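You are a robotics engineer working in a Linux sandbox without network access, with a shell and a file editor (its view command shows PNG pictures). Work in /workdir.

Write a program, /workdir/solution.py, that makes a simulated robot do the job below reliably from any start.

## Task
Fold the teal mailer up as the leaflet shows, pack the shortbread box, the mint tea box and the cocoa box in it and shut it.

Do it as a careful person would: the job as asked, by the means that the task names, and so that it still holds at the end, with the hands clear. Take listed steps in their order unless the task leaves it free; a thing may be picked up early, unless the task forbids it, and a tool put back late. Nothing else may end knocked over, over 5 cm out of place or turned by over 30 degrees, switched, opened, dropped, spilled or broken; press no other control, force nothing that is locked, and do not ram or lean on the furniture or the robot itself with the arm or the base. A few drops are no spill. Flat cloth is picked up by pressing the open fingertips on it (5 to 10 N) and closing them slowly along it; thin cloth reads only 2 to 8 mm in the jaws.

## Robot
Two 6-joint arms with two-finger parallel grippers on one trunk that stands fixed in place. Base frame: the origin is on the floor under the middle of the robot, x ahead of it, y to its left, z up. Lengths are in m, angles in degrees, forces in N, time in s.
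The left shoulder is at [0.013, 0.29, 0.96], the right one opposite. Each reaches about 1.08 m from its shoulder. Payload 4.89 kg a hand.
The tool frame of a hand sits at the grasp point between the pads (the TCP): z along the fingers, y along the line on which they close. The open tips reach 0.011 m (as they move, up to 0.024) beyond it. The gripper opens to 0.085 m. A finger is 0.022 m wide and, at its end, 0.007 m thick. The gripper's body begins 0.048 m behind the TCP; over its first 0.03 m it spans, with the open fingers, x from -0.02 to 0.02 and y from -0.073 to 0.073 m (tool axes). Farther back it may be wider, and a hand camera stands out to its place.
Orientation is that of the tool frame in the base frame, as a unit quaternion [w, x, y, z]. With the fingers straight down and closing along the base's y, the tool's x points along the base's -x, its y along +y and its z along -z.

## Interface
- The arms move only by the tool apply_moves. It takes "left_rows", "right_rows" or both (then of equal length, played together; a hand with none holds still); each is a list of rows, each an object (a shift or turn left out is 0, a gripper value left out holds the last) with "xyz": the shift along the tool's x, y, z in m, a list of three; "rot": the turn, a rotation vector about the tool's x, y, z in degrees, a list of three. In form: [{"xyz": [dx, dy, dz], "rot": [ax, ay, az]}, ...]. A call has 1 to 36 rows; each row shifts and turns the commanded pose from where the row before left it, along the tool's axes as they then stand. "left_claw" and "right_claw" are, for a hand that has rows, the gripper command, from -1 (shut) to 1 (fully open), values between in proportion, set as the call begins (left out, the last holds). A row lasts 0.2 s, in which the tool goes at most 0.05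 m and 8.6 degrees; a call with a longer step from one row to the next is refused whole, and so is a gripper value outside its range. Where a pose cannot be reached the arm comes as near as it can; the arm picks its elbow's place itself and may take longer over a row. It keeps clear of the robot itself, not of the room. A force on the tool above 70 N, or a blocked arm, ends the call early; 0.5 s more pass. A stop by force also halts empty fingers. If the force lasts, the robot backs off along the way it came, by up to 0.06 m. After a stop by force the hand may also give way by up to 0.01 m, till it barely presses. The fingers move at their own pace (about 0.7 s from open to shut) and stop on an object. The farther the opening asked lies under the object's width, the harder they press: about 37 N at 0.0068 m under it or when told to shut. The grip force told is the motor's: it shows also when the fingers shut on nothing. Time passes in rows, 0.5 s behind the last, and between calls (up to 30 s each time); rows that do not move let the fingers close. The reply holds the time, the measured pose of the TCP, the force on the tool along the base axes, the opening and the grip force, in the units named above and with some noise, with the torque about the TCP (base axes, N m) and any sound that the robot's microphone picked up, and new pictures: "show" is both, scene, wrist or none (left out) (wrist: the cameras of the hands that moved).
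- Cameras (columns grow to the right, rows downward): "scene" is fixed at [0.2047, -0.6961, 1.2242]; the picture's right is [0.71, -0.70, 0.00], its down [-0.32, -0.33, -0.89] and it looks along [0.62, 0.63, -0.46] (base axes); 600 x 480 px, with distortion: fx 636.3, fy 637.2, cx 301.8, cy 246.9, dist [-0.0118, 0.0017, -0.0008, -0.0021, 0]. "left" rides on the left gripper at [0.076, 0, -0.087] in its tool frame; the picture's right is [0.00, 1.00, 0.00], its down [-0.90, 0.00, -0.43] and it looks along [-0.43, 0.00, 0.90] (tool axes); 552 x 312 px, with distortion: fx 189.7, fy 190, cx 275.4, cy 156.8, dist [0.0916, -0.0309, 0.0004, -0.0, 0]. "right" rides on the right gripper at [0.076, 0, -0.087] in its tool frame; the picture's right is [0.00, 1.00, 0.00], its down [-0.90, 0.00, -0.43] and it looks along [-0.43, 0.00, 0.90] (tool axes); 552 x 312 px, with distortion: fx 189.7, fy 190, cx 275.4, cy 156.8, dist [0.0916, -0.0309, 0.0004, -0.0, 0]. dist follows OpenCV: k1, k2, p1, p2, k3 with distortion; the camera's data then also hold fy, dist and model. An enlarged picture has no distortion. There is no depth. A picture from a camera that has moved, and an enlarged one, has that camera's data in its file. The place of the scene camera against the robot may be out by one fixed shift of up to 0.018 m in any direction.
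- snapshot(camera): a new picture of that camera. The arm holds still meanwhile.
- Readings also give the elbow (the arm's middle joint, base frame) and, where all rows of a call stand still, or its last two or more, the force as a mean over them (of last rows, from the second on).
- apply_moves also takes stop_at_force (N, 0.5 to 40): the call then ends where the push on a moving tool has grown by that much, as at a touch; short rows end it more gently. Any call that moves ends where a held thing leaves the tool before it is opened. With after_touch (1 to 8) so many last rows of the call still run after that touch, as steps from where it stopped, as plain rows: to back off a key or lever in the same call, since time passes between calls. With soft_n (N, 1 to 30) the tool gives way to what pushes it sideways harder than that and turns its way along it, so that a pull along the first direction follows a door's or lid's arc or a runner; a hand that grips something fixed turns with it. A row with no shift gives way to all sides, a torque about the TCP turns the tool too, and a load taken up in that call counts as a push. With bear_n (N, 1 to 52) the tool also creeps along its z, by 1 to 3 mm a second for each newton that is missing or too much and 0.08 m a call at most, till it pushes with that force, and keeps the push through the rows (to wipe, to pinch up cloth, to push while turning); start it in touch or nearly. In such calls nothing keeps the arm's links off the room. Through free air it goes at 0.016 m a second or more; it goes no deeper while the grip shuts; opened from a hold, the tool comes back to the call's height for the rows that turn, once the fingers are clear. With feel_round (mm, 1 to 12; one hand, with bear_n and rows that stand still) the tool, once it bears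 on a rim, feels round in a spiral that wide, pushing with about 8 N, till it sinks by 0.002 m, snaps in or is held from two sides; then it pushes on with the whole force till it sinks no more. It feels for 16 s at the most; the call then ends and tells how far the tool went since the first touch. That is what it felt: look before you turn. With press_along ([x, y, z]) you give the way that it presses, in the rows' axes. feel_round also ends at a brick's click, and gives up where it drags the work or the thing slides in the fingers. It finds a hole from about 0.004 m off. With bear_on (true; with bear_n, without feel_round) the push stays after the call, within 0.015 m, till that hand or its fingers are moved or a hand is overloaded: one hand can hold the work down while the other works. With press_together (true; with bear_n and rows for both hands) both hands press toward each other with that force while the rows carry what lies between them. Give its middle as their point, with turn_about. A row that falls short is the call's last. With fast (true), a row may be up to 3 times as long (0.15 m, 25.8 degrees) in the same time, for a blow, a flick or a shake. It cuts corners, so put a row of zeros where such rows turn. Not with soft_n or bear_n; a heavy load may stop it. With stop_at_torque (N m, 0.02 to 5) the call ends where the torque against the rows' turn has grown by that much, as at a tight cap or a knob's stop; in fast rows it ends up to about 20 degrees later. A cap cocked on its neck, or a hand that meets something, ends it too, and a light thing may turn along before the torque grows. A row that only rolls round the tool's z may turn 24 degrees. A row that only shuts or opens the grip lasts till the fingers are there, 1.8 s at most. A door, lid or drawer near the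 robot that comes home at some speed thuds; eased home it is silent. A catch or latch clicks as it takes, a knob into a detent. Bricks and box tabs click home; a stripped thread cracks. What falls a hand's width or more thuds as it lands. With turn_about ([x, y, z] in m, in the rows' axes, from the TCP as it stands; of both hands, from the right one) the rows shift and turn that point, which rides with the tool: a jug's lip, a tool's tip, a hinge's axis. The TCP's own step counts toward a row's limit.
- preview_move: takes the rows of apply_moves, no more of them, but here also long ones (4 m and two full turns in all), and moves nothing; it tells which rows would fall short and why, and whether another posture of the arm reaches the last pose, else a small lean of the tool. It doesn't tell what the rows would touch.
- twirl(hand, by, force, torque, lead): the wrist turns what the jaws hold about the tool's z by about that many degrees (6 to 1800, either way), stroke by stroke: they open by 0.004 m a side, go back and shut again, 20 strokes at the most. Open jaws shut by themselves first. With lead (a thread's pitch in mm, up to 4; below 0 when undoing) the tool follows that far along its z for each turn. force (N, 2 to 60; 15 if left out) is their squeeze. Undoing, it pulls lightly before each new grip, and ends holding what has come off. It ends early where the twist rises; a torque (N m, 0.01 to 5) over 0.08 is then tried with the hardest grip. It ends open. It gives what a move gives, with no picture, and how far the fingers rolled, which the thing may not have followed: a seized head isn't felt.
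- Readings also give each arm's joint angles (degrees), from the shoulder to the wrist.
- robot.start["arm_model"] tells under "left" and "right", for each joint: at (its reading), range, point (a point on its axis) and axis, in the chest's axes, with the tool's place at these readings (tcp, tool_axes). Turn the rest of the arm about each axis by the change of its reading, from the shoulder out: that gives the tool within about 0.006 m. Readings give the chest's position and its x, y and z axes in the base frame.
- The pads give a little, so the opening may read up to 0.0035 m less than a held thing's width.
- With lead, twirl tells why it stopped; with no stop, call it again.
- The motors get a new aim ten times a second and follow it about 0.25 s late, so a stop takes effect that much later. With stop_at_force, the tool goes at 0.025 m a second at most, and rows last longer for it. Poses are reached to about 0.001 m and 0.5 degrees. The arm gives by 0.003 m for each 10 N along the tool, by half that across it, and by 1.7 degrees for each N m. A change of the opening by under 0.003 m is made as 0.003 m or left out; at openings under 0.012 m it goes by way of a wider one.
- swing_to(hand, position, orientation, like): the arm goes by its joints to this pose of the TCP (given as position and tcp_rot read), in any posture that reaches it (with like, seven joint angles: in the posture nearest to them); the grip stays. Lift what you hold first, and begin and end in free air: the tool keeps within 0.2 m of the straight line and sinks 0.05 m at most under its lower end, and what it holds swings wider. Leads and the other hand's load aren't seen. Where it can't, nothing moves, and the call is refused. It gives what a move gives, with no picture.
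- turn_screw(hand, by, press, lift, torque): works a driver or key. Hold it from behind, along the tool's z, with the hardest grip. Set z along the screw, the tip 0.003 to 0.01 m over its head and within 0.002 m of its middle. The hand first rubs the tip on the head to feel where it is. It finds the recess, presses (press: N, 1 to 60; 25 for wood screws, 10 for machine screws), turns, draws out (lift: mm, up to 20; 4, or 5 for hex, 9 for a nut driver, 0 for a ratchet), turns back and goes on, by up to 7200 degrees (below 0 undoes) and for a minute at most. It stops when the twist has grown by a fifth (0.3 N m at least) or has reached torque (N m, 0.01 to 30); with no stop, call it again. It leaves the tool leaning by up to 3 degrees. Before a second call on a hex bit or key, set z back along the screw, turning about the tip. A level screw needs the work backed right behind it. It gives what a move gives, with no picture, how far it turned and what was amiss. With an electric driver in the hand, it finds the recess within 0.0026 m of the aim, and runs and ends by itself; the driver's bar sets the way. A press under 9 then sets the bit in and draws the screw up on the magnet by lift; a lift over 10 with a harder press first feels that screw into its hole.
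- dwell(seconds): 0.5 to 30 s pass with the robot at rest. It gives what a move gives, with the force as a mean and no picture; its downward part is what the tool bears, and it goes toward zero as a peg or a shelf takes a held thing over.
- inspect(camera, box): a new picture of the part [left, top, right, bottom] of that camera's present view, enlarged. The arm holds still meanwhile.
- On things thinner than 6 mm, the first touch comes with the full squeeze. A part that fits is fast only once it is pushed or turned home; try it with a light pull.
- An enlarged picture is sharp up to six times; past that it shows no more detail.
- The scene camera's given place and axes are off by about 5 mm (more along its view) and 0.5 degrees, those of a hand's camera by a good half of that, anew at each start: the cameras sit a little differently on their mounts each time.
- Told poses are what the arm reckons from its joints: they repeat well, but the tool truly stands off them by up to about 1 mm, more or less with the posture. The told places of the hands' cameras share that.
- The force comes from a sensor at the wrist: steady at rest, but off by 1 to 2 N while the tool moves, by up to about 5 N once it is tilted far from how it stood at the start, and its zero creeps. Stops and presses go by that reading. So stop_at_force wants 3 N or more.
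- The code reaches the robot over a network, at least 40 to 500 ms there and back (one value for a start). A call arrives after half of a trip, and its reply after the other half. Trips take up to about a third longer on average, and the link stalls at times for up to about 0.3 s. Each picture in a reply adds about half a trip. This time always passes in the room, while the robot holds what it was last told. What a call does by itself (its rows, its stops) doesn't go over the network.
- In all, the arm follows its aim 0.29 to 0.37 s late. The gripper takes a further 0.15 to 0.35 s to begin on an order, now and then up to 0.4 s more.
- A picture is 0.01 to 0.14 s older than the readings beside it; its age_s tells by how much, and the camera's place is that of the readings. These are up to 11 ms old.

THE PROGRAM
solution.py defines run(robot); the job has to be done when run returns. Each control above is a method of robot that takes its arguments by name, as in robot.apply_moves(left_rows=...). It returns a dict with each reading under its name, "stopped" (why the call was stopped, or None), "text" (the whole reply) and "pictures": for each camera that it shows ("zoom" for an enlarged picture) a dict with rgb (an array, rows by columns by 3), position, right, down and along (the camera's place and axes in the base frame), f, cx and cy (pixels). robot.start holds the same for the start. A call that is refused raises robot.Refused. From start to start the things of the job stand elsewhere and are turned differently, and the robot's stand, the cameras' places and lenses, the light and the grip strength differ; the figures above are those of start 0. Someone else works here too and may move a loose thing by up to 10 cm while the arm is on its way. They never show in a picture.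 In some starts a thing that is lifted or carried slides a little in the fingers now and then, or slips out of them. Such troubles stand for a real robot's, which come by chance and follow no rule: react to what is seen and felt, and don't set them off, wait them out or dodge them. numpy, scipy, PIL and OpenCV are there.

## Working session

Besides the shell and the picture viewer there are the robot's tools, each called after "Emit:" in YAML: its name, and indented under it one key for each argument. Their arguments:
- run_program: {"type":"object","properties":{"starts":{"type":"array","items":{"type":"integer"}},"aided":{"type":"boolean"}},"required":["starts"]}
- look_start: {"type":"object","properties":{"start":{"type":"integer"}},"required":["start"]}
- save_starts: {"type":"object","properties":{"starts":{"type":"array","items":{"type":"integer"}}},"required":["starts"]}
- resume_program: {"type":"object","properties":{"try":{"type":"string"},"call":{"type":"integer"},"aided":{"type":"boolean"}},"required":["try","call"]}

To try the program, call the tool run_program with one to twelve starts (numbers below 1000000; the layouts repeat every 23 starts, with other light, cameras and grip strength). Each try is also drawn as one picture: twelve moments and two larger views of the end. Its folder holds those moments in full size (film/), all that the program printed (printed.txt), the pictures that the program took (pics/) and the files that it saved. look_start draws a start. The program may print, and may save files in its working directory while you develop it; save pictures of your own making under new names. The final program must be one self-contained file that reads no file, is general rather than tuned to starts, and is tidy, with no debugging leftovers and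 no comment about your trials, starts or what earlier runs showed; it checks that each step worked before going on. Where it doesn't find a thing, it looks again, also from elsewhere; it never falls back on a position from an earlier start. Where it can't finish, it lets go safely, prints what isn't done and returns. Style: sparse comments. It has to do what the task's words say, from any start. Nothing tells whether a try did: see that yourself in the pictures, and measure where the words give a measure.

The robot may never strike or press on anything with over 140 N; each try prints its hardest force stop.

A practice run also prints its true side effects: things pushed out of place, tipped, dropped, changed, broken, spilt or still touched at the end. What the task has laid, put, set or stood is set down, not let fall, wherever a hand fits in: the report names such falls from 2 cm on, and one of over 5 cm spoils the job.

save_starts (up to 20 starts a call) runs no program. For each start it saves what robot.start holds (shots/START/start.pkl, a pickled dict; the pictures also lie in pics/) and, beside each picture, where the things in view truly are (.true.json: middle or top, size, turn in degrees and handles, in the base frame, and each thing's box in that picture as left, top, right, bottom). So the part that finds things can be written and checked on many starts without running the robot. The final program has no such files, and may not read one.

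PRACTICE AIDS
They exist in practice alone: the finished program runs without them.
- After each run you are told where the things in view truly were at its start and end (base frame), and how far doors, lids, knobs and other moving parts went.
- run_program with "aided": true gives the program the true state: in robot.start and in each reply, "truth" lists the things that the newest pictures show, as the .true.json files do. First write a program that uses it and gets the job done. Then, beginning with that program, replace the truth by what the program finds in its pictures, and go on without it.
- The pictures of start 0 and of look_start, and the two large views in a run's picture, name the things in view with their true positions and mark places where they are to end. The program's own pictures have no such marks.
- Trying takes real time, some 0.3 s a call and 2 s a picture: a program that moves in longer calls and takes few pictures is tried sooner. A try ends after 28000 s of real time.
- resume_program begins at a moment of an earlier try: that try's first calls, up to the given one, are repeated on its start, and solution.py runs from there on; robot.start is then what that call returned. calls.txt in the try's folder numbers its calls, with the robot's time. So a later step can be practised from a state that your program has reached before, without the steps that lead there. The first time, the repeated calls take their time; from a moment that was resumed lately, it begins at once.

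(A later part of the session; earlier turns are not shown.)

```bash
cd /workdir && cat dev/fold.py dev/shut.py
```

```text
# ---------------------------------------------------------------- folding



def arc(start, end, step=12):
    return np.linspace(start, end, int(np.ceil(abs(end - start) / step)) + 1)


class Folder:
    def __init__(self, arms, eyes):
        self.arms, self.eyes = arms, eyes

    def placed(self, side, path):
        return [self.eyes.mailer.frame @ mirrored(T, side) for T in path]

    def go(self, side, path, width=None, **options):
        self.arms.go({side: self.placed(side, path)}, None if width is None else {side: width}, **options)

    def both(self, right, left, widths=None, **options):
        self.arms.go({RIGHT: self.placed(RIGHT, right), LEFT: self.placed(LEFT, left)}, widths, **options)

    def hold(self, side, T, width, force=30, via=()):
        self.go(side, [*(via or [shifted(T, dz=70)]), shifted(T, dz=6)], width)
        self.go(side, [shifted(T, dz=-2)], step=4)
        self.arms.bear(side, force)

    def back_wall(self, over=169):
        """Pressing the overhanging front down tips the lid up, so that a finger fits under it and swings the wall over."""
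        def holder(y, z, tilt=60):
            return hand((0, y, z), tilt, 90, width=OPEN, corner=(11, 0))

        def lifter(angle, x=62.0, radius=190.0):
            heading, tilt = np.interp(angle, [20, 80], [178, 225]), np.interp(angle, [15, 110], [60, 45])
            return hand((x, WALL_Y + radius * cos(angle), 1.5 + radius * sin(angle)), tilt, heading, camera=heading + np.interp(angle, [40, 80], [90, 0]))

        self.both([shifted(lifter(4, 130), dz=70), lifter(4, 130)], [holder(-85, 70, 35), holder(-85, 8, 35)], {RIGHT: SHUT, LEFT: OPEN})
        self.go(LEFT, [holder(-85, -11, 35)], step=5)
        self.note('seesaw')
        self.go(RIGHT, [lifter(4)], step=20)
        self.go(LEFT, [holder(-85, 14, 35), holder(-45, 22, 45), holder(-18, 22), holder(-18, 1)], step=10)
        self.arms.bear(LEFT, 35)
        self.note('held')
        self.go(RIGHT, [lifter(a) for a in arc(4, 30)], step=15)
        self.note('back 30')
        self.go(RIGHT, [lifter(a) for a in arc(30, 92)], step=15)
        self.note('back up')
        self.go(RIGHT, [lifter(90, 10, 48)] + [lifter(a, 10, 48) for a in arc(90, over - 7)], step=10)
        self.arms.dwell(4)
        self.note('back over')
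        away = shifted(lifter(90, 10, 48), dy=45, dz=10)
        self.go(RIGHT, [lifter(a, 10, 48) for a in arc(over - 7, 90)] + [away], step=15)
        self.both([shifted(away, dx=210, dy=15, dz=30), shifted(lifter(20, 240, 105), dy=-120, dz=120), STANDBY], [holder(-30, 40), holder(-40, 80, 30)])
        self.note('back')

    def front_wall(self, over=173):
        def pusher(angle):
            radius, corner = np.interp(angle, [135, 170], [46, 41]), np.interp(angle, [100, 135], [-11, 11])
            return hand((60, -WALL_Y - radius * cos(angle), 1.5 + radius * sin(angle)), 38, 98, corner=(corner, 0))

        self.hold(LEFT, hand((30, 10, CARD), 12, 90, width=OPEN, corner=(11, 0)), OPEN, 48)
        start = pusher(-28)
        self.go(RIGHT, [shifted(start, dy=-35, dz=110), shifted(start, dy=-35), start], SHUT)
        self.go(RIGHT, [pusher(a) for a in arc(-28, over - 4)], step=8)
        self.arms.dwell(4)
        self.note('front over')
        self.go(RIGHT, [pusher(a) for a in arc(over - 4, 66)] + [shifted(pusher(66), dy=-30, dz=70), STANDBY], step=20)
        self.note('front')

    def ear(self, side, end, over=168):
        """Swings the front (end -1) or back (end +1) ear in, pushing low so that its wall stays up."""
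        def pusher(angle):
            along, behind = np.array([cos(angle), -end * sin(angle)]), np.array([sin(angle), end * cos(angle)])
            point = (EAR_X, end * (WALL_Y + 0.5)) + 40 * along + 11 * behind
            heading = 180 + end * np.interp(angle, [60, 150], [0, -15])
            return hand((*point, 11.5), 50, heading, camera=heading + 90)

        start = shifted(pusher(0), dx=-8, dy=end * 48, dz=3)
        self.go(side, [shifted(start, dx=70, dz=90), shifted(start, dx=70, dz=15), start], SHUT)
        self.go(side, [pusher(a) for a in arc(0, over)], step=8)
        self.arms.dwell(1.5)
        self.note('ear over')
        self.go(side, [pusher(a) for a in arc(over, 80)] + [shifted(pusher(80), dx=70, dz=80)], step=20)
        self.note('ear')

    def straighten(self, side, end):
        """Folding the ears leans their wall outward; a push from outside, starting behind the lid, stands it up again."""
        def pusher(x, out):
            return hand((x, end * (WALL_Y + 12 + out), 30), 50, 180, camera=270)

        wide = 110 if end == BACK else 35
        self.go(side, [shifted(pusher(165, 35), dz=70), pusher(165, wide), pusher(65, wide)], SHUT)
        self.go(side, [pusher(65, 24)], step=14)
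        self.note('nearly')
        self.go(side, [pusher(65, -1.5)], step=6, rest=3)
        self.note('straight')
        self.go(side, [pusher(65, (wide + 20) / 2), pusher(165, (wide + 20) / 2), shifted(pusher(165, 35), dz=70)])

    def lift(self, side, hinge, radius, top):
        """Lifts a side flap about the crease at X = hinge, where it overhangs the table."""
        def lifter(angle):
            return hand((hinge + radius * cos(angle) + 8 * sin(angle), -48, 1.5 + radius * sin(angle) - 8 * cos(angle)), 40, np.interp(angle, [70, 130], [110, 130]), corner=(-11, 0))

        start = shifted(lifter(0), dz=-14)
        self.go(side, [shifted(start, dy=-30, dz=110), shifted(start, dy=-30), shifted(start, dy=-12)], SHUT)
        self.go(side, [start] + [lifter(a) for a in arc(0, top)], step=5)
        self.arms.dwell(2)
        self.note('lift over')
        self.go(side, [lifter(a) for a in arc(top, 15)] + [shifted(lifter(15), dy=-28), shifted(lifter(15), dx=20, dy=-28, dz=100)], step=20)
        self.note('lift')

    def crease_top(self, side):
        T = hand((-116, 0, CARD), 28, 180, camera=0, corner=(11, 0))
        self.hold(-side, T, SHUT, 45, via=[shifted(T, dx=-25, dz=90), shifted(T, dx=-25, dz=8)])
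        self.lift(side, TOP_X, 24, 132)
        self.let_go(-side)

    def crease_wall(self, side):
        self.hold_floor(-side, 40)
        self.lift(side, SIDE_X, 45, 70)

    def roll_side(self, side):
        """The outer finger stands the wall up, the inner one curls the flap over it, and the jaws press the tabs home."""
        def jaws(x, z, tilt, width=50.0):
            return hand((x, 0, z), tilt, 180, width=width, corner=(0, -width / 2))

        start = jaws(205, 14, 50)
        self.go(side, [shifted(start, dx=20, dz=110), start], 50)
        self.note('under')
        self.go(side, [jaws(165, 22, 50), jaws(130, 38, 50), jaws(95, 48, 50)], step=8)
        self.note('up')
        self.go(side, [jaws(95, 48, tilt) for tilt in arc(50, 0)], step=5)
        self.note('topped')
        for width, z in ((46, 33), (35, 28), (35, 11), (24, 11)):
            self.go(side, [jaws(95, z, 0, width)], width, step=3)
        self.note('low')
        for width in (14, 10.5):
            self.go(side, [jaws(95, 11, 0, width)], width, step=3, rest=4)
            self.note('closing')
        self.go(side, [jaws(95, 11, 0, 11)], SHUT, step=3, rest=4)
        self.note('squeezed')
        if not 6 < self.arms.width(side) < 15:
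            raise Failed(f'the {NAME[side]} wall did not roll over')
        self.go(side, [jaws(95, 12, 8, 12), jaws(95, -1, 8, 12)], step=2)
        self.note('down')
        self.go(side, [jaws(95, 2, 0, 11)], step=2)
        self.arms.bear(side, 20)
        self.note('held')

    def seat(self, side):
        self.hold(side, hand((89.7, -20, 62)), SHUT, 35)
        self.note('seated')

    def pull_forward(self, goal):
        """Both fingertips, against the foot of the front wall, draw the tray forward to the goal and square it."""
        def jaws(y, z=CARD + 3):
            return hand((0, y, z), 6, 270, width=OPEN, corner=(11, 0))

        self.go(RIGHT, [jaws(-38, 120), jaws(-38, 30)], OPEN)
        self.go(RIGHT, [jaws(-38), jaws(-54)], step=8)
        self.arms.go({RIGHT: between(self.arms.aim[RIGHT], goal @ jaws(-57.4), 4)}, rest=2)
        self.note('pulled')
        self.eyes.mailer.values[:3] = *goal[:2, 3], yaw_of(goal)
        self.go(RIGHT, [jaws(-42), jaws(-42, 120), STANDBY])

    def push_back(self, side, by=80):
        """Slides the finished tray wholly onto the table."""
        T = hand((0, -72, 22), 25, 90, width=OPEN, corner=(-11, 0))
        self.go(side, [shifted(T, dy=-15, dz=100), T], OPEN)
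        self.go(side, [shifted(T, dy=by + 12)], step=6)
        self.go(side, [shifted(T, dy=by - 5), shifted(T, dx=60, dy=-10, dz=110), STANDBY])
        self.eyes.mailer.values[:2] = apply(self.eyes.mailer.frame, (0, by, 0))[:2]

    def hold_floor(self, side, force=30):
        self.hold(side, hand((25, 0, CARD), 25, 180, camera=0, width=20, corner=(11, 0)), 20, force)

    def back_off(self):
        """Frees both hands from wherever they are, setting down any box first."""
        for side in NAME:
            if self.arms.holds(side) and self.arms.width(side) > 4:
                low = shifted(self.arms.aim[side], dz=TABLE_Z + 15 - self.arms.aim[side][2, 3])
                if self.arms.width(side) > 35 and self.arms.reaches(side, between(self.arms.aim[side], low)):
                    self.arms.move({side: [low]}, step=4, stop_at_force=5)
                self.arms.grip(side, min(self.arms.width(side) + 20, OPEN))
            for T in (withdrawn(self.arms.aim[side], 60), shifted(self.arms.aim[side], dz=60)):
                if self.arms.reaches(side, between(self.arms.aim[side], T) + [shifted(T, dz=50)]):
                    self.arms.move({side: [T, shifted(T, dz=50)]}, step=15)
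                    break

    def let_go(self, side, width=None):
        if width:
            self.arms.grip(side, width)
        self.arms.go({side: [shifted(self.arms.aim[side], dz=90), *self.placed(side, [STANDBY])]})


    # ------------------------------------------------------------ lid

    def wing(self, side, lean, gap=15.0):
        """The front finger swings the wing round from behind; the jaws then press it against the lid."""
        lid = pose((0, WALL_Y, LID_Z), turn(-X, lean))

        def jaws(x, y, width=48.0):
            return lid @ hand((x, y, 50), 68, 180, camera=180, width=width, corner=(0, FRONT * width / 2))

        def pusher(angle):
            return jaws(WING_X + 40 * cos(angle) + 3 * sin(angle), 9 * cos(angle) - 40 * sin(angle))

        start = shifted(pusher(0), dy=20, dz=-6)
        self.go(side, [shifted(start, dx=60, dy=-60, dz=80), shifted(start, dx=50, dz=10), start], 48)
        self.go(side, [pusher(a) for a in arc(0, 90)], step=8)
        self.note('wing 90')
        self.go(side, [jaws(66, -37), jaws(50, -30)], step=8)
        self.note('wing in')
        self.go(side, [jaws(48, 1.5 - gap, gap)], gap, step=4)
        self.arms.dwell(5)
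        self.note('wing over')
        self.arms.grip(side, 68)
        self.go(side, [jaws(50, -57, 68)], step=8)
        self.go(side, [jaws(130, -57, 68), shifted(jaws(150, -57, 68), dy=-50, dz=50), STANDBY], step=25)
        self.note('wing')

    def tuck_flap(self, side, lean, back=38, by=100):
        """The half-open jaws, as a fork, lean the lid back and twist the flap over."""
        def fork(lean, angle=0.0, twist=0.0, width=18.0, offset=7.0):
            hinge = pose((0, WALL_Y, LID_Z), turn(-X, lean)) @ pose((0, 0, LID_LENGTH), turn(X, angle))
            edge = pose((0, 1.5 + offset, 52), turn(X, twist))
            return hinge @ edge @ hand((40, 0, -20), 45, 180, camera=180, width=width, corner=(0, -FRONT * width / 2))

        def pusher(lean):
            return hand((40, WALL_Y + 146 * sin(lean), LID_Z + 146 * cos(lean)), 45, 165, camera=165, width=60, corner=(0, FRONT * 30))

        start = fork(lean, width=60, offset=28)
        self.go(side, [withdrawn(start, 60), start], 60, step=25)
        self.go(side, [pusher(a) for a in arc(lean, back + 8)], step=10)
        self.arms.dwell(2)
        self.note('leaned')
        lean = 22
        self.go(side, [fork(lean, width=60, offset=20)], step=10)
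        self.go(side, [fork(lean)], 18, rest=3)
        self.note('flap forked')
        self.go(side, [fork(np.interp(a, [0, 80], [lean, back]), a, np.interp(a, [50, 100], [27, 12]), offset=0) for a in arc(0, by)], step=5)
        self.arms.dwell(1)
        self.note('flap over')
        self.go(side, [fork(np.interp(a, [55, by], [20, back]), a, offset=np.interp(a, [55, 80], [7, 0])) for a in arc(by, 55)], step=6)
        self.arms.grip(side, 45)
        self.go(side, [withdrawn(fork(20, 55), 60), STANDBY])
        self.note('flap')

    def hold_tray(self, side):
        self.hold(side, hand((30, -28, CARD), 15, 90, width=20, corner=(11, 0)), 20)

    def hold_rim(self, side, force=25):
        self.hold(side, hand((95.5, -15, 62), 20, 180, camera=0, width=20), 20, force)

    def shut(self, side, opening, x=15.0):
        """Swings the lid down until the wings are in, then steers the flap in with one finger on it and one on the lid."""
        def on_lid(opening, along):
            return np.array([x, WALL_Y - along * cos(opening) + 1.5 * sin(opening), LID_Z + along * sin(opening) + 1.5 * cos(opening)])

        def pusher(opening):
            return hand(on_lid(opening, 98), np.interp(opening, [65, 100], [0, 40]), 180, camera=0, width=width, corner=(0, -FRONT * (width / 2 + 7)))

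        def straddle(opening, flap, reach=45.0):
            along = LID_LENGTH + 1.5 * np.tan(np.radians(flap / 2)) + reach * cos(flap) - np.sqrt(width ** 2 - (reach * sin(flap)) ** 2)
            return presser(opening, along, np.degrees(np.arcsin(reach * sin(flap) / width)) - opening)

        def presser(opening, along, tilt):
            return hand(on_lid(opening, along), tilt, 90, camera=0, width=width, corner=(0, FRONT * width / 2))

        width = 64.0
        if opening > 68:
            start = shifted(pusher(opening), dy=18)
            self.go(side, [shifted(start, dx=150, dy=-90, dz=70), shifted(start, dx=110, dz=40), start], width)
            self.go(side, [pusher(a) for a in arc(opening, 42)], step=10, rest=2)
            self.note('lid 42')
            self.go(side, [pusher(a) for a in arc(42, 68)] + [shifted(pusher(68), dy=10, dz=45)], step=15)
        self.go(side, [withdrawn(straddle(62, 56), 30)], width)
        self.note('lid off')
        self.go(side, [straddle(62, 56), straddle(52, 56), straddle(44, 60), straddle(37, 75), straddle(33, 90), straddle(32, 100), straddle(32, 110)], step=5)
        self.note('wedged')
        self.go(side, [straddle(28, 110), straddle(24, 109, 42)], step=3)
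        self.note('entered')
        self.go(side, [presser(18, 62, 6), presser(9, 64, -1), presser(0, 64, -8)], step=4)
        self.note('down')
        self.arms.dwell(3)
        self.go(side, [presser(20, 64, -8), shifted(presser(20, 64, -8), dz=40)], step=8)
        self.note('released')

    def press_lid(self, side):
        T = hand((15, -42, RIM_Z), camera=0)
        self.go(side, [shifted(T, dz=75), shifted(T, dz=45)], SHUT)
        self.arms.move({side: self.placed(side, [shifted(T, dz=-3)])}, step=5, rest=2, stop_at_force=14)
        self.note('pressed')
        self.arms.dwell(4)
        self.note('pressed')
```

```bash
cd /workdir && cat dev/dbg.py dev/t7.py dev/t8.py dev/t9.py dev/t10.py dev/drop.py; for d in runs/048_*; do echo == $d; cat $(find $d -name log.txt) | cut -c1-260; done
```

```text
import pickle
_log = open('log.txt', 'w')
TR = {}
def log(*a):
    _log.write(' '.join(str(x) for x in a) + '\n'); _log.flush()
def truth(reply):
    for t in reply.get('truth') or []: TR[t['name'].replace('teal mailer ', '')] = t
def true_frame():
    m = TR['teal mailer']; return flat_pose(m['centre'][0] * 1000, m['centre'][1] * 1000, m['yaw'], 740)
SHORT = lambda n: ''.join(w[0] for w in n.split())
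LOOK = False; HIDE = []
def note(self, tag):
    a = self.arms; sur = 'OPT' in globals()
    extra = [l for l in a.reply['text'].split('\n') if l and not l.startswith(('time_s', 'left_', 'right_', 'chest', 'left joints', 'right joints'))]
    if sur: truth(a.reply)
    elif LOOK:
        for t in TR.values(): t['old'] = 1
        truth(a.robot.snapshot(camera='scene'))
    if not LOOK:
        R = self.eyes.mailer.frame[:3, :3].T
        return log(f"{a.reply['time_s']:6.1f} . {tag:11s}", 'L', (R @ a.force(LEFT)).round(), round(a.width(LEFT)), 'R', (R @ a.force(RIGHT)).round(), round(a.width(RIGHT)), *extra)
    D = np.linalg.inv(self.eyes.mailer.frame) @ true_frame() if 'teal mailer' in TR else np.eye(4)
    R = self.eyes.mailer.frame[:3, :3].T
    log(f"{a.reply['time_s']:6.1f} {tag:11s}", 'off', D[:2, 3].round(), round(yaw_of(D), 1), 'tilt', TR.get('teal mailer', {}).get('tilt'), '|', *[f"{SHORT(k)}={t['now']:.0f}" for k, t in sorted(TR.items()) if abs(t.get('now', 0)) > 1.5 and 'old' not in t and (LOOK or tag == 'TRUE') and not (HIDE and SHORT(k) in HIDE)],
        '| L', (R @ a.force(LEFT)).round(), round(a.width(LEFT)), 'R', (R @ a.force(RIGHT)).round(), round(a.width(RIGHT)), *extra, a.robot.touched() if sur else '')
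Folder.note = note

def aided_drag(a, goal, side=RIGHT):
    G = hand((0, 30, CARD), width=OPEN)
    for it in range(6):
        M = true_frame(); d = apart(M, goal); log('drag', M[:2, 3], yaw_of(M))
        if d[0] < 2.5 and d[1] < 1.5: break
        aim = blend(M, goal, 1.2)
        a.go({side: [shifted(M @ G, dz=30), shifted(M @ G, dz=2)]}, {side: OPEN})
        a.go({side: [shifted(M @ G, dz=-3)]}, step=2)
        a.go({side: [shifted(aim @ G, dz=-3)]}, step=20)
        a.go({side: [shifted(aim @ G, dz=30)]}, show='wrist'); truth(a.reply)

def relocate(self):
    a = self.arms
    truth(a.reply if 'OPT' in globals() else a.robot.snapshot(camera='scene'))
    self.frame = true_frame()
Folder.relocate = relocate


SHOTS = []
def keep(tag, reply):
    truth(reply)
    for name, p in reply['pictures'].items():
        SHOTS.append(dict(tag=tag, name=name, pic=p, reply={k: v for k, v in reply.items() if k not in ('pictures', 'arm_model')}, truth={k: dict(v) for k, v in TR.items()}))
    pickle.dump(SHOTS, open('shots.pkl', 'wb'))

def f1(x): return str(np.round(x, 2).tolist() if isinstance(x, (np.ndarray, float, np.floating)) else {k: round(float(v), 2) for k, v in x.items()} if isinstance(x, dict) else x)
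LONG = {'front': 'front wall', 'back': 'back wall', 'lid': 'lid', 'flap': 'tuck flap', 'ear': 'ear', 'wing': 'lid wing', 'outer': 'outer wall', 'top': 'wall top', 'inner': 'inner wall'}
def long_name(c): return LONG[c] if isinstance(c, str) else ' '.join([NAME[c[1]]] + [{-1: 'front', 1: 'back'}[e] for e in c[2:]] + [LONG[c[0]]])
SEEN = {}
def eyes_note(self, tag, *more):
    out = []
    if tag in BOXES:
        b = self.boxes[tag]; t = TR.get(tag + ' box'); out = [b.values, 'h', b.size[2], 'q', getattr(b, 'quality', None)]
        if t: out += ['err', np.r_[b.values[:2] - np.array(t['centre'][:2]) * 1e3, wrap(b.values[2] - t['yaw'], 180)].round(1)]
    if tag == 'shown':
        for n in BOXES:
            t = TR.get(n + ' box'); p = apply(np.linalg.inv(true_frame()), np.array(t['centre']) * 1e3).round().astype(int) if t else [999]
            if abs(p[0]) < 260: out += [n[0] + ('?' if 'old' in t else ''), p, f"y{round(wrap(t['yaw'] - TR['teal mailer']['yaw'] - 90, 180))}", f"t{t.get('tilt')}"]
    if tag in ('survey', 'locate'):
        m = self.mailer; t = TR.get('teal mailer'); out = [m.values[:3].round(1)]
        if t: out += ['err', np.r_[m.values[:2] - np.array(t['centre'][:2]) * 1e3, wrap(m.values[2] - t['yaw'])].round(1)]
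        for c in m.creases:
            t = TR.get(long_name(c), {'old': 1}); now = (m.angle(c), t.get('now', 0) if 'old' not in t else SEEN.get(c, (0, 0))[1])
            if c not in SEEN or np.abs(np.subtract(now, SEEN[c])).max() > 2.5 or 'old' not in t and abs(now[0] - now[1]) > 6:
                SEEN[c] = now; out += [f"{SHORT(long_name(c))}={now[0]:.0f}" + (f"/{now[1]:.0f}" if 'old' not in t else '')]
    log(f"{self.arms.reply['time_s']:6.1f} {tag:11s}", *map(f1, out), *map(f1, more))
Eyes.note = eyes_note
def eyes_glance(self, side):
    t = self.arms.reply['time_s']
    if not SHOTS or SHOTS[-1]['t'] != t:
        for v in TR.values(): v['old'] = 1
    r = self.arms.robot.snapshot(camera=NAME[side]); truth(r); w = self.arms.width(side)
    SHOTS.append(dict(name=NAME[side], pic=r['pictures'][NAME[side]], t=t, mount=self.mounts[side], truth={k: dict(v) for k, v in TR.items()}, peek=w < 80, T=self.arms.measured(side), w=w,
        mailer=self.mailer and (self.mailer.values.copy(), list(self.mailer.creases))))
    return View(r['pictures'][NAME[side]], self.mounts[side], w)
Eyes.glance = eyes_glance
def save(): pickle.dump(SHOTS, open('shots.pkl', 'wb'))

STAGES = [[('back', 89), ('lid', -11)], [('front', 90)], [(('ear', RIGHT, d), 93) for d in NAME], [(('ear', LEFT, d), 93) for d in NAME], [],
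    [('front', 90), ('back', 90), *[((c, s), 90) for c in ('outer', 'top', 'inner') for s in NAME], *[(('ear', s, d), 90) for s in NAME for d in NAME]], [('flap', 55), (('wing', RIGHT), 95)], [(('wing', LEFT), 95)]]
def resume(robot, stage):
    """Eyes as they would be after so many stages, from the truth and the calibration of the earlier try."""
    if 'left_position' not in robot.start: robot.start = robot.dwell(seconds=0.5)
    a = Arms(robot); e = Eyes(a)
    for c in ('scene',): truth(robot.snapshot(camera=c))
    t = TR['teal mailer']; e.mailer = Mailer(t['centre'][0] * 1e3, t['centre'][1] * 1e3, t['yaw'])
    for c, v in sum(STAGES[:stage], []): e.mailer.expect(c, v)
    e.station = flat_pose(CAL['edge'] - TABLE_EDGE_Y, MIDDLE_Y, -90, TABLE_Z); a.y_range = (-780, 530)
    for s in NAME: e.mounts[s][:] = CAL[NAME[s]]
    for n, z in BOXES.items(): e.boxes[n] = Box(n, z, *CAL[n])
    x, y = GRID[..., 0], GRID[..., 1]; bl = (x > 1030) & (y > -260) & (y < 140) | (y < -680) | (y > 465) | (x > CAL['edge'] + 700); e.room_map = cv2.distanceTransform((~bl).astype(np.uint8), cv2.DIST_L2, 5) * CELL
    return a, e, Folder(a, e), Porter(a, e)

_run = run
def run(robot):
    truth(robot.start)
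    try: _run(robot)
    finally:
        if 'STUB' not in globals(): save()

def resumed(robot, stage, *more):
    a, e, f, p = resume(robot, stage); job = Job.__new__(Job); job.arms, job.eyes, job.folder, job.porter = a, e, f, p
    for c, v in more: e.mailer.expect(c, v)
    return job
def run(robot):
    try: test(robot); log('DONE')
    except Failed as x: log('FAILED', x)
    finally: save()
def test(robot):
    job = resumed(robot, 0); e, a, p = job.eyes, job.arms, job.porter; a.y_range = (-780, 530); e.locate()
    route = p.route(); count, fingers = max(p.cages(route), key=lambda cage: cage[0]); route = route[:int(count)]
    log(count, {s: (f(0, 0)[:2, 3].round(), yaw_of(f(0, 0))) for s, f in fingers.items()})
    a.go({side: p.way(side, route[0] @ f(9, 80))[-2:] for side, f in fingers.items()}, dict.fromkeys(NAME, SHUT))
    a.go({side: [route[0] @ f(9, 15)] for side, f in fingers.items()})
    a.move({side: [route[0] @ f(9, -2.5)] for side, f in fingers.items()}, step=3, rest=1, stop_at_force=16)
    felt = {side: a.measured(side)[2, 3] - tip_reach(SHUT) - TABLE_Z for side in NAME}; log(f1(felt), a.force(1), a.force(-1))
    paths = {side: p.skim(side, [T @ f(1.3, 0) for T in route], felt[side]) for side, f in fingers.items()}
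    for k in range(14):
        a.move({s: [paths[s][k]] for s in NAME}, show='wrist'); truth(a.reply); D = np.linalg.inv(route[k]) @ true_frame()
        log(k, D[:2, 3].round(), round(yaw_of(D), 1), *[f"| {paths[s][k][:2, 3].round()} z{paths[s][k][2, 3] - 764:.1f} err{(a.measured(s)[:3, 3] - paths[s][k][:3, 3]).round(1)} F{a.force(s).round()}" for s in NAME], a.stop)
_steps = Job.steps
Job.steps = lambda self: _steps(self)[:2]

DROP = {'name': None, 'done': set()}
_pack, _move = Porter.pack, Arms.move
def pack_drop(self, name):
    rng = np.random.default_rng([int(abs(self.arms.robot.start['right_position'][0]) * 1e5), len(name), SEED])
    DROP.update(name=None if name in DROP['done'] else name, porter=self, where=rng.uniform(-70, 130)); DROP['done'].add(name); _pack(self, name)
def move_drop(self, paths, widths=None, step=45.0, rest=0, **o):
    name = DROP['name']
    if name and len(paths) == 1:
        side = next(iter(paths)); m = DROP['porter'].eyes.mailer
        if self.holds(side) and self.width(side) > 30:
            track = self.plan(paths, step, 0)[side]
            for k, T in enumerate(track[1:], 1):
                x, y, z = m.local(T[:3, 3]); w = DROP['where']; z -= tip_reach(self.width(side)) + (19 if name == 'cocoa' else 9)
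                if abs(x) < 140 and (w > 0 and abs(x) + abs(y) - (8 if name == 'cocoa' else 24) < w + 10 and z > 70 or w <= 0 and abs(x) < 30 and z < 80 + w):
                    _move(self, {side: track[1:k + 1]}, None, step); w = self.width(side); DROP['name'] = None
                    _move(self, {side: [self.aim[side]]}, {side: w + 6}, rest=3); log('DROPPED', name, round(x), round(y), round(z))
                    self.stop = 'held thing'; return True
    return _move(self, paths, widths, step, rest, **o)
Porter.pack, Arms.move, SEED = pack_drop, move_drop, 0
== runs/048_start13
   9.9 survey      [841.4, -57.4, 89.0] err [1.4, -0.4, 0.0] 0.99 [0.0, 570.25]
   9.9 shortbread  [924.95, -350.42, 71.87] h 30.0 q 0.93 err [-0.1, 0.6, -1.1]
   9.9 mint tea    [1000.15, 192.8, 116.12] h 36.0 q 0.92 err [-0.8, -0.2, 0.1]
   9.9 cocoa       [668.21, -281.91, 15.55] h 34.0 q 0.81 err [3.2, 0.1, 0.5]
  15.8 cocoa       [667.57, -282.57, 16.35] h 34.0 q 0.84 err [2.6, -0.6, 1.3]
  23.0 gripped     42.0 6.3 0.67 0.54
  26.6 carried     42.0 6.4 [0.3, 0.2, -0.1] None
  29.1 set down    0.14 42.0 6.4
  35.1 shortbread  [926.3, -352.05, 72.81] h 30.0 q 0.96 err [1.3, -1.0, -0.2]
  42.3 gripped     44.8 6.4 0.87 -0.79
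  45.2 carried     44.8 7.0 [0.1, -0.1, -0.6] None
  47.8 set down    -0.3 44.8 6.4
  53.9 mint tea    [1001.81, 193.44, 116.19] h 36.0 q 0.94 err [0.8, 0.4, 0.2]
  61.7 gripped     44.5 6.3 0.3 -1.59
  65.8 carried     44.5 6.8 [-1.2, 0.4, -1.4] None
  68.6 set down    -0.52 44.8 7.0
  71.8 cage        50.25 74
  78.3 felt        {1: 0.8, -1: -0.2} [-1.8, -0.5, 6.3] [-1.2, 0.8, 5.4]
 102.3 slid        [-0.3, -0.7, 0.2] [-2.5, 2.7, 5.2] None
 107.2 locate      [621.9, -82.1, -19.6] err [-48.1, 1.9, -31.6] 0.1
 107.2 locate      [671.9, -84.4, 11.9] err [1.9, -0.4, -0.1] 0.96
 107.2 cage        40.0 40
 115.9 felt        {1: 0.6, -1: -2.1} [-2.1, -0.4, 6.2] [-0.3, 0.5, -0.6]
 134.9 slid        [0.3, 0.1, -0.1] [0.2, -0.2, -0.9] None
 140.4 locate      [604.8, -35.6, -91.0] err [0.8, -0.6, 0.0] 0.97
== runs/048_start16
  10.1 survey      [745.6, -184.2, 36.4] err [-0.4, -0.2, 0.4] 0.98 [0.0, 569.99]
  10.1 shortbread  [780.96, -439.51, 121.84] h 30.0 q 0.98 err [-1.0, 0.5, -0.2]
  10.1 mint tea    [912.81, 120.43, 92.8] h 36.0 q 0.94 err [-1.2, 0.4, 0.8]
  10.1 cocoa       [968.93, -314.33, 21.08] h 34.0 q 0.91 err [0.9, -0.3, 0.1]
  15.1 mint tea    [914.04, 120.97, 91.96] h 36.0 q 0.99 err [0.0, 1.0, -0.0]
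  22.0 gripped     44.8 7.2 0.73 0.38
  26.5 carried     44.8 7.1 [0.0, -0.5, -0.3] None
  29.2 set down    0.1 44.8 6.7
  35.4 cocoa       [967.62, -314.6, 20.92] h 34.0 q 1.0 err [-0.4, -0.6, -0.1]
  42.1 gripped     41.6 7.4 0.17 -0.99
  46.3 carried     41.6 7.1 [-0.3, 0.0, -0.4] None
  48.9 set down    -0.17 41.6 7.0
  52.2 cage        32.25 57
  59.8 felt        {1: -0.2, -1: -0.2} [-0.8, -0.1, 5.0] [-1.1, 0.9, 6.3]
  74.5 slid        [-0.1, -0.4, -0.5] [-2.0, 2.7, 7.0] None
  79.0 locate      [658.8, -70.5, -19.5] err [-0.2, -0.5, -0.5] 0.98
  79.0 cage        30.5 30
  85.8 felt        {1: -0.2, -1: -2.5} [-2.6, -0.8, 8.4] [-0.3, 0.1, 0.1]
  98.3 slid        [0.0, -1.2, -0.3] [0.8, 1.2, 0.3] None
 102.5 locate      [606.3, -41.1, -89.4] err [-0.7, -0.1, -0.4] 0.97
== runs/048_start17
   9.1 survey      [799.9, -3.5, 146.4] err [-0.1, 0.5, 0.4] 0.98 [0.0, 569.51]
   9.1 shortbread  [924.62, -257.13, 98.72] h 30.0 q 0.67 err [-2.4, 0.9, -0.3]
   9.1 mint tea    [895.71, 199.76, 1.33] h 36.0 q 0.96 err [-0.3, 0.8, 0.3]
   9.1 cocoa       [798.15, -324.98, 142.29] h 34.0 q 0.95 err [0.2, 1.0, -0.7]
  16.1 cocoa       [797.61, -324.73, 143.99] h 34.0 q 1.0 err [-0.4, 1.3, 1.0]
  22.5 gripped     41.6 7.2 0.57 0.68
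  25.4 carried     41.6 6.7 [-0.3, 0.0, -0.5] None
  27.8 set down    0.54 41.6 7.2
  34.4 mint tea    [894.85, 199.94, 1.61] h 36.0 q 0.99 err [-1.1, 0.9, 0.6]
  40.1 gripped     44.9 6.3 0.77 0.16
  43.5 carried     44.9 5.3 [-0.5, -0.1, 0.4] None
  46.1 set down    -0.3 44.9 6.3
  51.3 shortbread  [926.51, -255.88, 99.7] h 30.0 q 0.76 err [-0.5, 2.1, 0.7]
  56.9 gripped     44.9 6.9 0.72 -0.28
  62.3 carried     44.9 7.5 [0.2, 0.3, -0.9] None
  64.2 set down    7.0 44.4 7.3
  66.9 cage        29.25 54
  74.1 felt        {1: 0.2, -1: 0.4} [0.0, -0.1, 4.0] [-1.3, 1.2, 7.1]
  87.7 slid        [-2.3, -2.6, 6.2] [-0.3, 0.9, -0.2] None
  91.9 locate      [661.3, 2.2, -159.1] err [0.3, 1.2, -0.1] 0.98
  91.9 cage        29.5 29
  98.0 felt        {1: -0.8, -1: 0.3} [0.3, 0.3, 0.3] [-2.0, 0.6, 6.6]
 109.8 slid        [0.2, 0.0, 0.3] [0.1, 0.6, 0.4] None
 113.7 locate      [617.7, -34.9, -94.9] err [-1.3, 1.1, 0.1] 0.98
 113.7 cage        3.75 3
 119.6 felt        {1: -2.3, -1: 0.3} [-0.3, -0.1, 0.5] [-2.0, 1.2, 7.3]
 121.8 slid        [0.1, 0.4, -0.2] [0.2, 0.4, 0.0] None
 125.6 locate      [605.1, -39.4, -89.6] err [-0.9, 0.6, 0.4] 0.98
== runs/048_start18
  12.2 survey      [737.0, -64.2, -65.3] err [1.0, -1.2, -0.3] 0.99 [0.0, 569.96]
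  12.2 shortbread  [999.16, -323.86, 82.92] h 30.0 q 0.86 err [-2.8, -0.9, -0.1]
  12.2 mint tea    [977.02, 243.39, 103.22] h 36.0 q 0.93 err [-1.0, -0.6, -0.8]
  12.2 cocoa       [828.2, -351.1, 99.6] h 34.0 q 0.98 err [0.2, -1.1, -0.4]
  21.4 cocoa       [826.91, -350.3, 99.8] h 34.0 q 1.0 err [-1.1, -0.3, -0.2]
  29.1 gripped     41.5 5.6 0.53 0.66
  32.9 carried     41.5 5.8 [0.1, -0.1, -0.6] None
  35.9 set down    -0.36 41.5 7.0
  42.8 mint tea    [978.8, 245.85, 102.27] h 36.0 q 0.81 err [0.8, 1.8, -1.7]
  50.9 gripped     44.9 5.2 0.63 -0.34
  55.3 carried     44.9 5.3 [0.7, 0.1, 1.2] None
  58.4 set down    -1.42 44.9 5.8
  65.8 shortbread  [999.6, -323.59, 81.24] h 30.0 q 0.78 err [-2.4, -0.6, -1.8]
  73.2 gripped     79.9 8.4 0.8 0.07
  79.8 carried     79.9 8.3 [-0.6, -1.6, -0.6] None
  82.5 set down    0.61 79.9 8.4
  86.3 cage        22.75 22
  94.0 felt        {1: -0.3, -1: 0.1} [-0.4, -1.2, 2.8] [-3.2, 2.1, 7.6]
 104.2 slid        [2.6, -2.1, 4.0] [-1.2, 1.7, 0.6] None
 109.0 locate      [603.2, -45.0, -89.0] err [0.2, -1.0, 0.0] 0.97
== runs/048_start4
  11.8 survey      [865.0, -105.1, 127.1] err [1.0, -1.1, 0.1] 0.99 [-0.0, 568.3]
  11.8 shortbread  [666.14, -470.35, 79.32] h 30.0 q 0.93 err [0.1, -0.3, -0.7]
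  11.8 mint tea    [906.29, 115.34, 92.37] h 36.0 q 0.95 err [-0.7, -0.7, 0.4]
  11.8 cocoa       [867.64, -407.44, 103.22] h 34.0 q 0.98 err [0.6, -1.4, 0.2]
  20.6 cocoa       [867.32, -405.72, 103.49] h 34.0 q 1.0 err [0.3, 0.3, 0.5]
  27.8 gripped     41.8 4.3 0.6 0.33
  30.5 carried     41.8 4.4 [-0.2, 0.0, -0.8] None
  33.3 set down    -1.26 41.8 5.0
  39.7 mint tea    [907.38, 115.35, 91.69] h 36.0 q 0.97 err [0.4, -0.6, -0.3]
  46.9 gripped     44.6 4.0 0.83 -0.98
  51.9 carried     44.6 3.4 [-0.2, -0.6, -0.1] None
  54.8 set down    -0.6 44.6 3.6
  58.3 cage        43.25 67
  66.4 felt        {1: -0.3, -1: -0.4} [-1.9, -0.2, 5.1] [-0.9, 0.4, 4.2]
  87.9 slid        [-2.6, -2.4, 6.0] [-0.4, 0.7, -0.2] None
  93.1 locate      [659.0, 7.0, -154.5] err [0.0, -1.0, 0.5] 0.97
  93.1 cage        27.5 27
 101.0 felt        {1: -2.4, -1: -0.3} [0.8, -0.5, 0.0] [-2.1, 1.0, 5.8]
 112.5 slid        [1.1, -1.4, 0.1] [-0.3, 1.8, 0.1] None
 117.0 locate      [607.0, -39.7, -90.7] err [-0.0, -0.7, 0.3] 0.98
 117.0 cage        2.75 2
 124.6 felt        {1: -2.8, -1: -0.3} [0.5, -0.2, 0.2] [-1.8, 0.0, 6.3]
 126.4 slid        [0.4, -0.4, -0.1] [-0.6, -0.1, 0.0] None
 131.0 locate      [603.5, -40.4, -89.5] err [-0.5, -1.4, 0.5] 0.98
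== runs/048_start9
   9.7 survey      [735.3, -181.5, 106.9] err [0.3, 1.5, -0.1] 0.98 [-0.0, 568.56]
   9.7 shortbread  [721.6, -427.91, 162.0] h 30.0 q 0.97 err [-0.4, 1.1, 1.0]
   9.7 mint tea    [845.6, 77.69, 143.99] h 36.0 q 0.97 err [-0.4, 0.7, -0.0]
   9.7 cocoa       [950.85, -380.14, 152.18] h 34.0 q 0.98 err [-0.2, 0.9, 0.2]
  16.3 shortbread  [720.69, -427.76, 161.96] h 30.0 q 0.99 err [-1.3, 1.2, 1.0]
  22.4 gripped     44.5 7.6 0.81 0.01
  24.6 carried     44.5 7.3 [-0.3, 0.1, -0.7] None
  27.2 set down    0.1 44.5 7.3
  32.9 mint tea    [845.65, 79.08, 143.62] h 36.0 q 0.99 err [-0.4, 2.1, -0.4]
  39.4 gripped     44.5 6.8 0.8 0.3
  44.2 carried     44.5 7.2 [0.4, -0.4, -0.8] None
  46.8 set down    0.4 44.5 6.5
  52.6 cocoa       [950.79, -380.08, 151.97] h 34.0 q 1.0 err [-0.2, 0.9, -0.0]
  59.1 gripped     41.6 7.8 0.63 0.93
  61.9 carried     41.6 7.7 [0.2, 0.4, -0.6] None
  64.5 set down    0.84 41.6 7.8
  67.5 cage        49.25 73
  73.6 felt        {1: -2.7, -1: -0.7} [-0.5, 0.4, 0.0] [-1.4, 0.7, 4.4]
  96.9 slid        [-2.9, -2.9, 6.9] [0.3, 0.1, 0.3] None
 101.5 locate      [672.8, 16.7, -152.3] err [-241.2, 54.7, 82.7] 0.09
 101.5 locate      [800.1, -49.0, -116.3] err [-113.9, -11.0, 118.7] 0.17
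 104.2 locate      [674.0, 15.3, -152.4] err [-240.0, 53.3, 82.6] 0.09
 104.2 locate      [802.4, -46.1, -114.9] err [-111.6, -8.1, 120.1] 0.16
```

```bash
cd /workdir && ls runs | grep -E '^04[5-8]' | tr '\n' ' '; for d in runs/047_*; do echo == $d; cat $(find $d -name log.txt) | cut -c1-260; done; for d in runs/046_start4 runs/046_start9; do echo == $d; grep -E 'cage|felt|slid  |locate' $(find $d -name log.txt) | head -24| cut -c1-260; done
```

```text
045_start1 045_start10 045_start17 045_start2 045_start3 045_start5 045_start6 045_start7 046_start11 046_start14 046_start15 046_start4 046_start8 046_start9 047_start4 048_start13 048_start16 048_start17 048_start18 048_start4 048_start9 == runs/047_start4
 100.0 locate      [718.1, -9.2, 132.3] err [0.1, -1.2, 0.3] 0.98
27.25 {-1: (array([152., -71.]), np.float64(-89.99999999999999)), 1: (array([-88., 239.]), np.float64(1.4033418597069752e-14))}
{1: 0.0, -1: -0.4} [-0.8 -1.1  5.8] [-2.3  0.5  7.2]
0 [ 1. -1.] -0.3 | [ 601. -237.] z-0.5 err[ 0.3 -1.4  0.5] F[-0. -4.  7.] | [669. 153.] z-0.9 err[-0.2  0.2  0.8] F[-0.  2.  2.] 
1 [-3. -1.] -0.3 | [ 598. -235.] z-0.5 err[ 1.4 -1.5  0.5] F[ 3. -4.  6.] | [666. 156.] z-0.9 err[ 0.5 -0.7  0.8] F[ 1. -1.  3.] 
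2 [-3.  2.] -1.3 | [ 608. -239.] z-0.5 err[-1.7  0.4  0.5] F[-5.  1.  8.] | [655. 155.] z-0.9 err[-0.2 -0.2  0.8] F[1. 1. 2.] 
3 [-3.  2.] -1.3 | [ 618. -242.] z-0.5 err[-1.3  0.1  0.6] F[-5.  1.  9.] | [645. 154.] z-0.9 err[0.1 0.1 0.9] F[1. 1. 3.] 
4 [-2.  2.] -1.3 | [ 629. -245.] z-0.5 err[-1.8  0.3  0.4] F[-5.  1. 10.] | [635. 152.] z-0.9 err[-0.8 -0.4  0.7] F[2. 1. 3.] 
5 [-2.  2.] -1.3 | [ 640. -247.] z-0.5 err[-1.3  0.1  0.4] F[-5.  0.  9.] | [625. 149.] z-0.9 err[-1.  -0.   0.8] F[2. 1. 3.] 
6 [-2.  1.] -1.3 | [ 651. -249.] z-0.5 err[-1.2  0.   0.5] F[-5. -1. 10.] | [615. 146.] z-0.9 err[-0.3  0.6  0.8] F[2. 0. 3.] 
7 [-2.  2.] -1.3 | [ 662. -250.] z-0.5 err[-1.5 -0.2  0.3] F[-4.  1.  9.] | [606. 142.] z-0.9 err[-0.5  0.2  0.7] F[0. 1. 2.] 
8 [-2.  2.] -1.3 | [ 673. -251.] z-0.5 err[-1.3 -0.8  0.3] F[-5. -0. 10.] | [596. 138.] z-0.9 err[-0.6 -0.3  0.6] F[2. 2. 3.] 
9 [-2.  2.] -1.3 | [ 684. -251.] z-0.5 err[-1.5 -1.2  0.3] F[-5. -2.  9.] | [587. 134.] z-0.9 err[-0.5  0.5  0.8] F[1. 1. 3.] 
10 [-2.  2.] -1.2 | [ 695. -250.] z-0.5 err[-1.2 -1.   0.3] F[-6. -1. 11.] | [578. 129.] z-0.9 err[-0.6  0.1  0.8] F[1. 2. 3.] 
11 [-1.  2.] -1.2 | [ 705. -249.] z-0.5 err[-1.  -1.3  0.3] F[-5. -2.  9.] | [569. 124.] z-0.9 err[-0.4  0.3  0.7] F[1. 2. 3.] 
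12 [-1.  2.] -1.2 | [ 716. -247.] z-0.5 err[-1.3 -1.6  0.4] F[-5. -3. 10.] | [561. 118.] z-0.9 err[-0.9 -0.2 -0.6] F[0. 1. 0.] 
13 [-0.  2.] -1.2 | [ 727. -245.] z-0.5 err[-1.2 -1.6  0.3] F[-5. -2.  9.] | [553. 111.] z-0.9 err[-0.6 -0.3  0.2] F[-0.  1. -0.] 
DONE
== runs/046_start4
  58.5 cage        43.25 67
  66.6 felt        {1: -0.2, -1: -0.2} [-0.8, -0.9, 4.2] [-1.5, 0.7, 5.1]
  76.2 slid        [2.2, -1.2, 2.4] [-3.5, 0.6, 6.2] stopped in row 19 (right hand): the force on the tool changed by as much as was asked; the commanded pose now lies on the row's line, as far along as the tool got
  80.6 locate      [721.7, -12.6, 130.6] err [-0.3, -0.6, -0.4] 0.99
  80.6 cage        28.25 52
  89.7 felt        {1: -0.1, -1: -0.3} [-0.6, -0.9, 4.6] [-0.8, 0.4, 3.7]
  92.2 slid        [1.8, -0.9, 2.3] [-2.3, -0.1, 1.7] stopped in row 4 (right hand): the force on the tool changed by as much as was asked; the commanded pose now lies on the row's line, as far along as the tool got
  97.8 locate      [718.1, -9.1, 132.3] err [0.1, -1.1, 0.3] 0.98
  97.8 cage        27.25 51
 106.8 felt        {1: -0.1, -1: -0.2} [-0.4, -0.6, 4.1] [-2.1, 0.7, 7.2]
 109.8 slid        [0.8, -0.7, 0.6] [-0.3, -0.3, 0.2] stopped in row 6 (right hand): the force on the tool changed by as much as was asked; the commanded pose now lies on the row's line, as far along as the tool got
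 115.4 locate      [711.0, -4.5, 138.9] err [0.0, -0.5, -0.1] 0.97
 115.4 cage        25.25 49
 124.2 felt        {1: -0.1, -1: -0.5} [-0.8, -0.3, 4.6] [-1.6, 0.5, 6.8]
 126.5 slid        [2.9, -1.9, 4.4] [-1.9, -1.1, 2.9] stopped in row 4 (right hand): the force on the tool changed by as much as was asked; the commanded pose now lies on the row's line, as far along as the tool got
 131.8 locate      [709.7, -3.2, 141.0] err [-0.3, -1.2, -0.0] 0.98
 131.8 cage        24.25 49
 140.3 felt        {1: -0.1, -1: -0.1} [-0.7, -0.7, 3.9] [-1.2, 0.7, 5.2]
 142.8 slid        [2.7, -0.8, 3.4] [-2.9, 0.4, 4.1] stopped in row 4 (right hand): the force on the tool changed by as much as was asked; the commanded pose now lies on the row's line, as far along as the tool got
 148.1 locate      [707.4, -1.2, 143.7] err [0.4, -1.2, -0.3] 0.97
 148.1 cage        23.25 48
 156.6 felt        {1: 0.0, -1: -0.3} [-0.2, -0.2, 4.7] [-1.5, 1.0, 5.4]
 158.6 slid        [1.3, -0.2, 1.1] [-0.1, 0.0, 0.0] stopped in row 4 (right hand): the force on the tool changed by as much as was asked; the commanded pose now lies on the row's line, as far along as the tool got
 164.0 locate      [705.9, -0.1, 144.7] err [-0.1, -1.1, -0.3] 0.96
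== runs/046_start9
  66.8 cage        49.25 73
  73.0 felt        {1: -2.8, -1: -0.7} [0.0, 0.3, -0.2] [-1.7, 0.7, 3.6]
  84.8 slid        [1.7, 0.5, 5.5] [0.3, 0.2, 0.1] stopped in row 25 (right hand): the force on the tool changed by as much as was asked; the commanded pose now lies on the row's line, as far along as the tool got
  88.6 locate      [737.2, -49.2, 128.2] err [0.2, 0.8, 0.2] 0.98
  88.6 cage        32.25 56
  94.8 felt        {1: 0.2, -1: -0.7} [-1.4, -0.3, 5.4] [-0.7, 0.4, 5.3]
  98.6 slid        [1.8, -0.5, 4.6] [-1.9, 0.5, 3.3] stopped in row 7 (right hand): the force on the tool changed by as much as was asked; the commanded pose now lies on the row's line, as far along as the tool got
 102.4 locate      [720.9, -10.3, 130.4] err [-0.1, 0.7, 0.4] 0.99
 102.4 cage        28.25 52
 109.9 felt        {1: 0.1, -1: -0.7} [-1.8, 0.3, 5.6] [-0.9, 0.5, 7.0]
 111.9 slid        [2.5, -1.0, 4.4] [-2.4, 0.0, 3.5] stopped in row 4 (right hand): the force on the tool changed by as much as was asked; the commanded pose now lies on the row's line, as far along as the tool got
 116.9 locate      [719.2, -9.2, 130.8] err [-0.8, 0.8, -0.2] 0.98
 116.9 cage        28.25 52
 124.5 felt        {1: 0.1, -1: -0.5} [-1.6, 0.0, 5.3] [-0.6, 0.3, 4.4]
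 126.5 slid        [1.2, -1.3, 4.7] [-0.9, 0.2, 2.9] stopped in row 4 (right hand): the force on the tool changed by as much as was asked; the commanded pose now lies on the row's line, as far along as the tool got
 131.5 locate      [716.1, -7.4, 131.9] err [-0.9, 1.6, -0.1] 0.98
 131.5 cage        27.25 52
 138.8 felt        {1: -0.2, -1: -0.7} [-1.9, -0.1, 6.4] [-0.3, 0.5, 4.5]
 141.7 slid        [0.9, -0.3, 2.3] [0.2, -0.2, 0.3] stopped in row 6 (right hand): the force on the tool changed by as much as was asked; the commanded pose now lies on the row's line, as far along as the tool got
 146.7 locate      [710.5, -2.5, 139.3] err [-0.5, 1.5, 0.3] 0.98
 146.7 cage        25.25 49
 154.1 felt        {1: -0.2, -1: -0.6} [-1.8, 0.0, 4.5] [-0.8, 0.6, 5.6]
 155.9 slid        [1.1, -0.1, 2.6] [0.2, -0.1, 0.7] stopped in row 3 (right hand): the force on the tool changed by as much as was asked; the commanded pose now lies on the row's line, as far along as the tool got
 160.9 locate      [710.8, -2.0, 139.7] err [-0.2, 1.0, -0.3] 0.97
```

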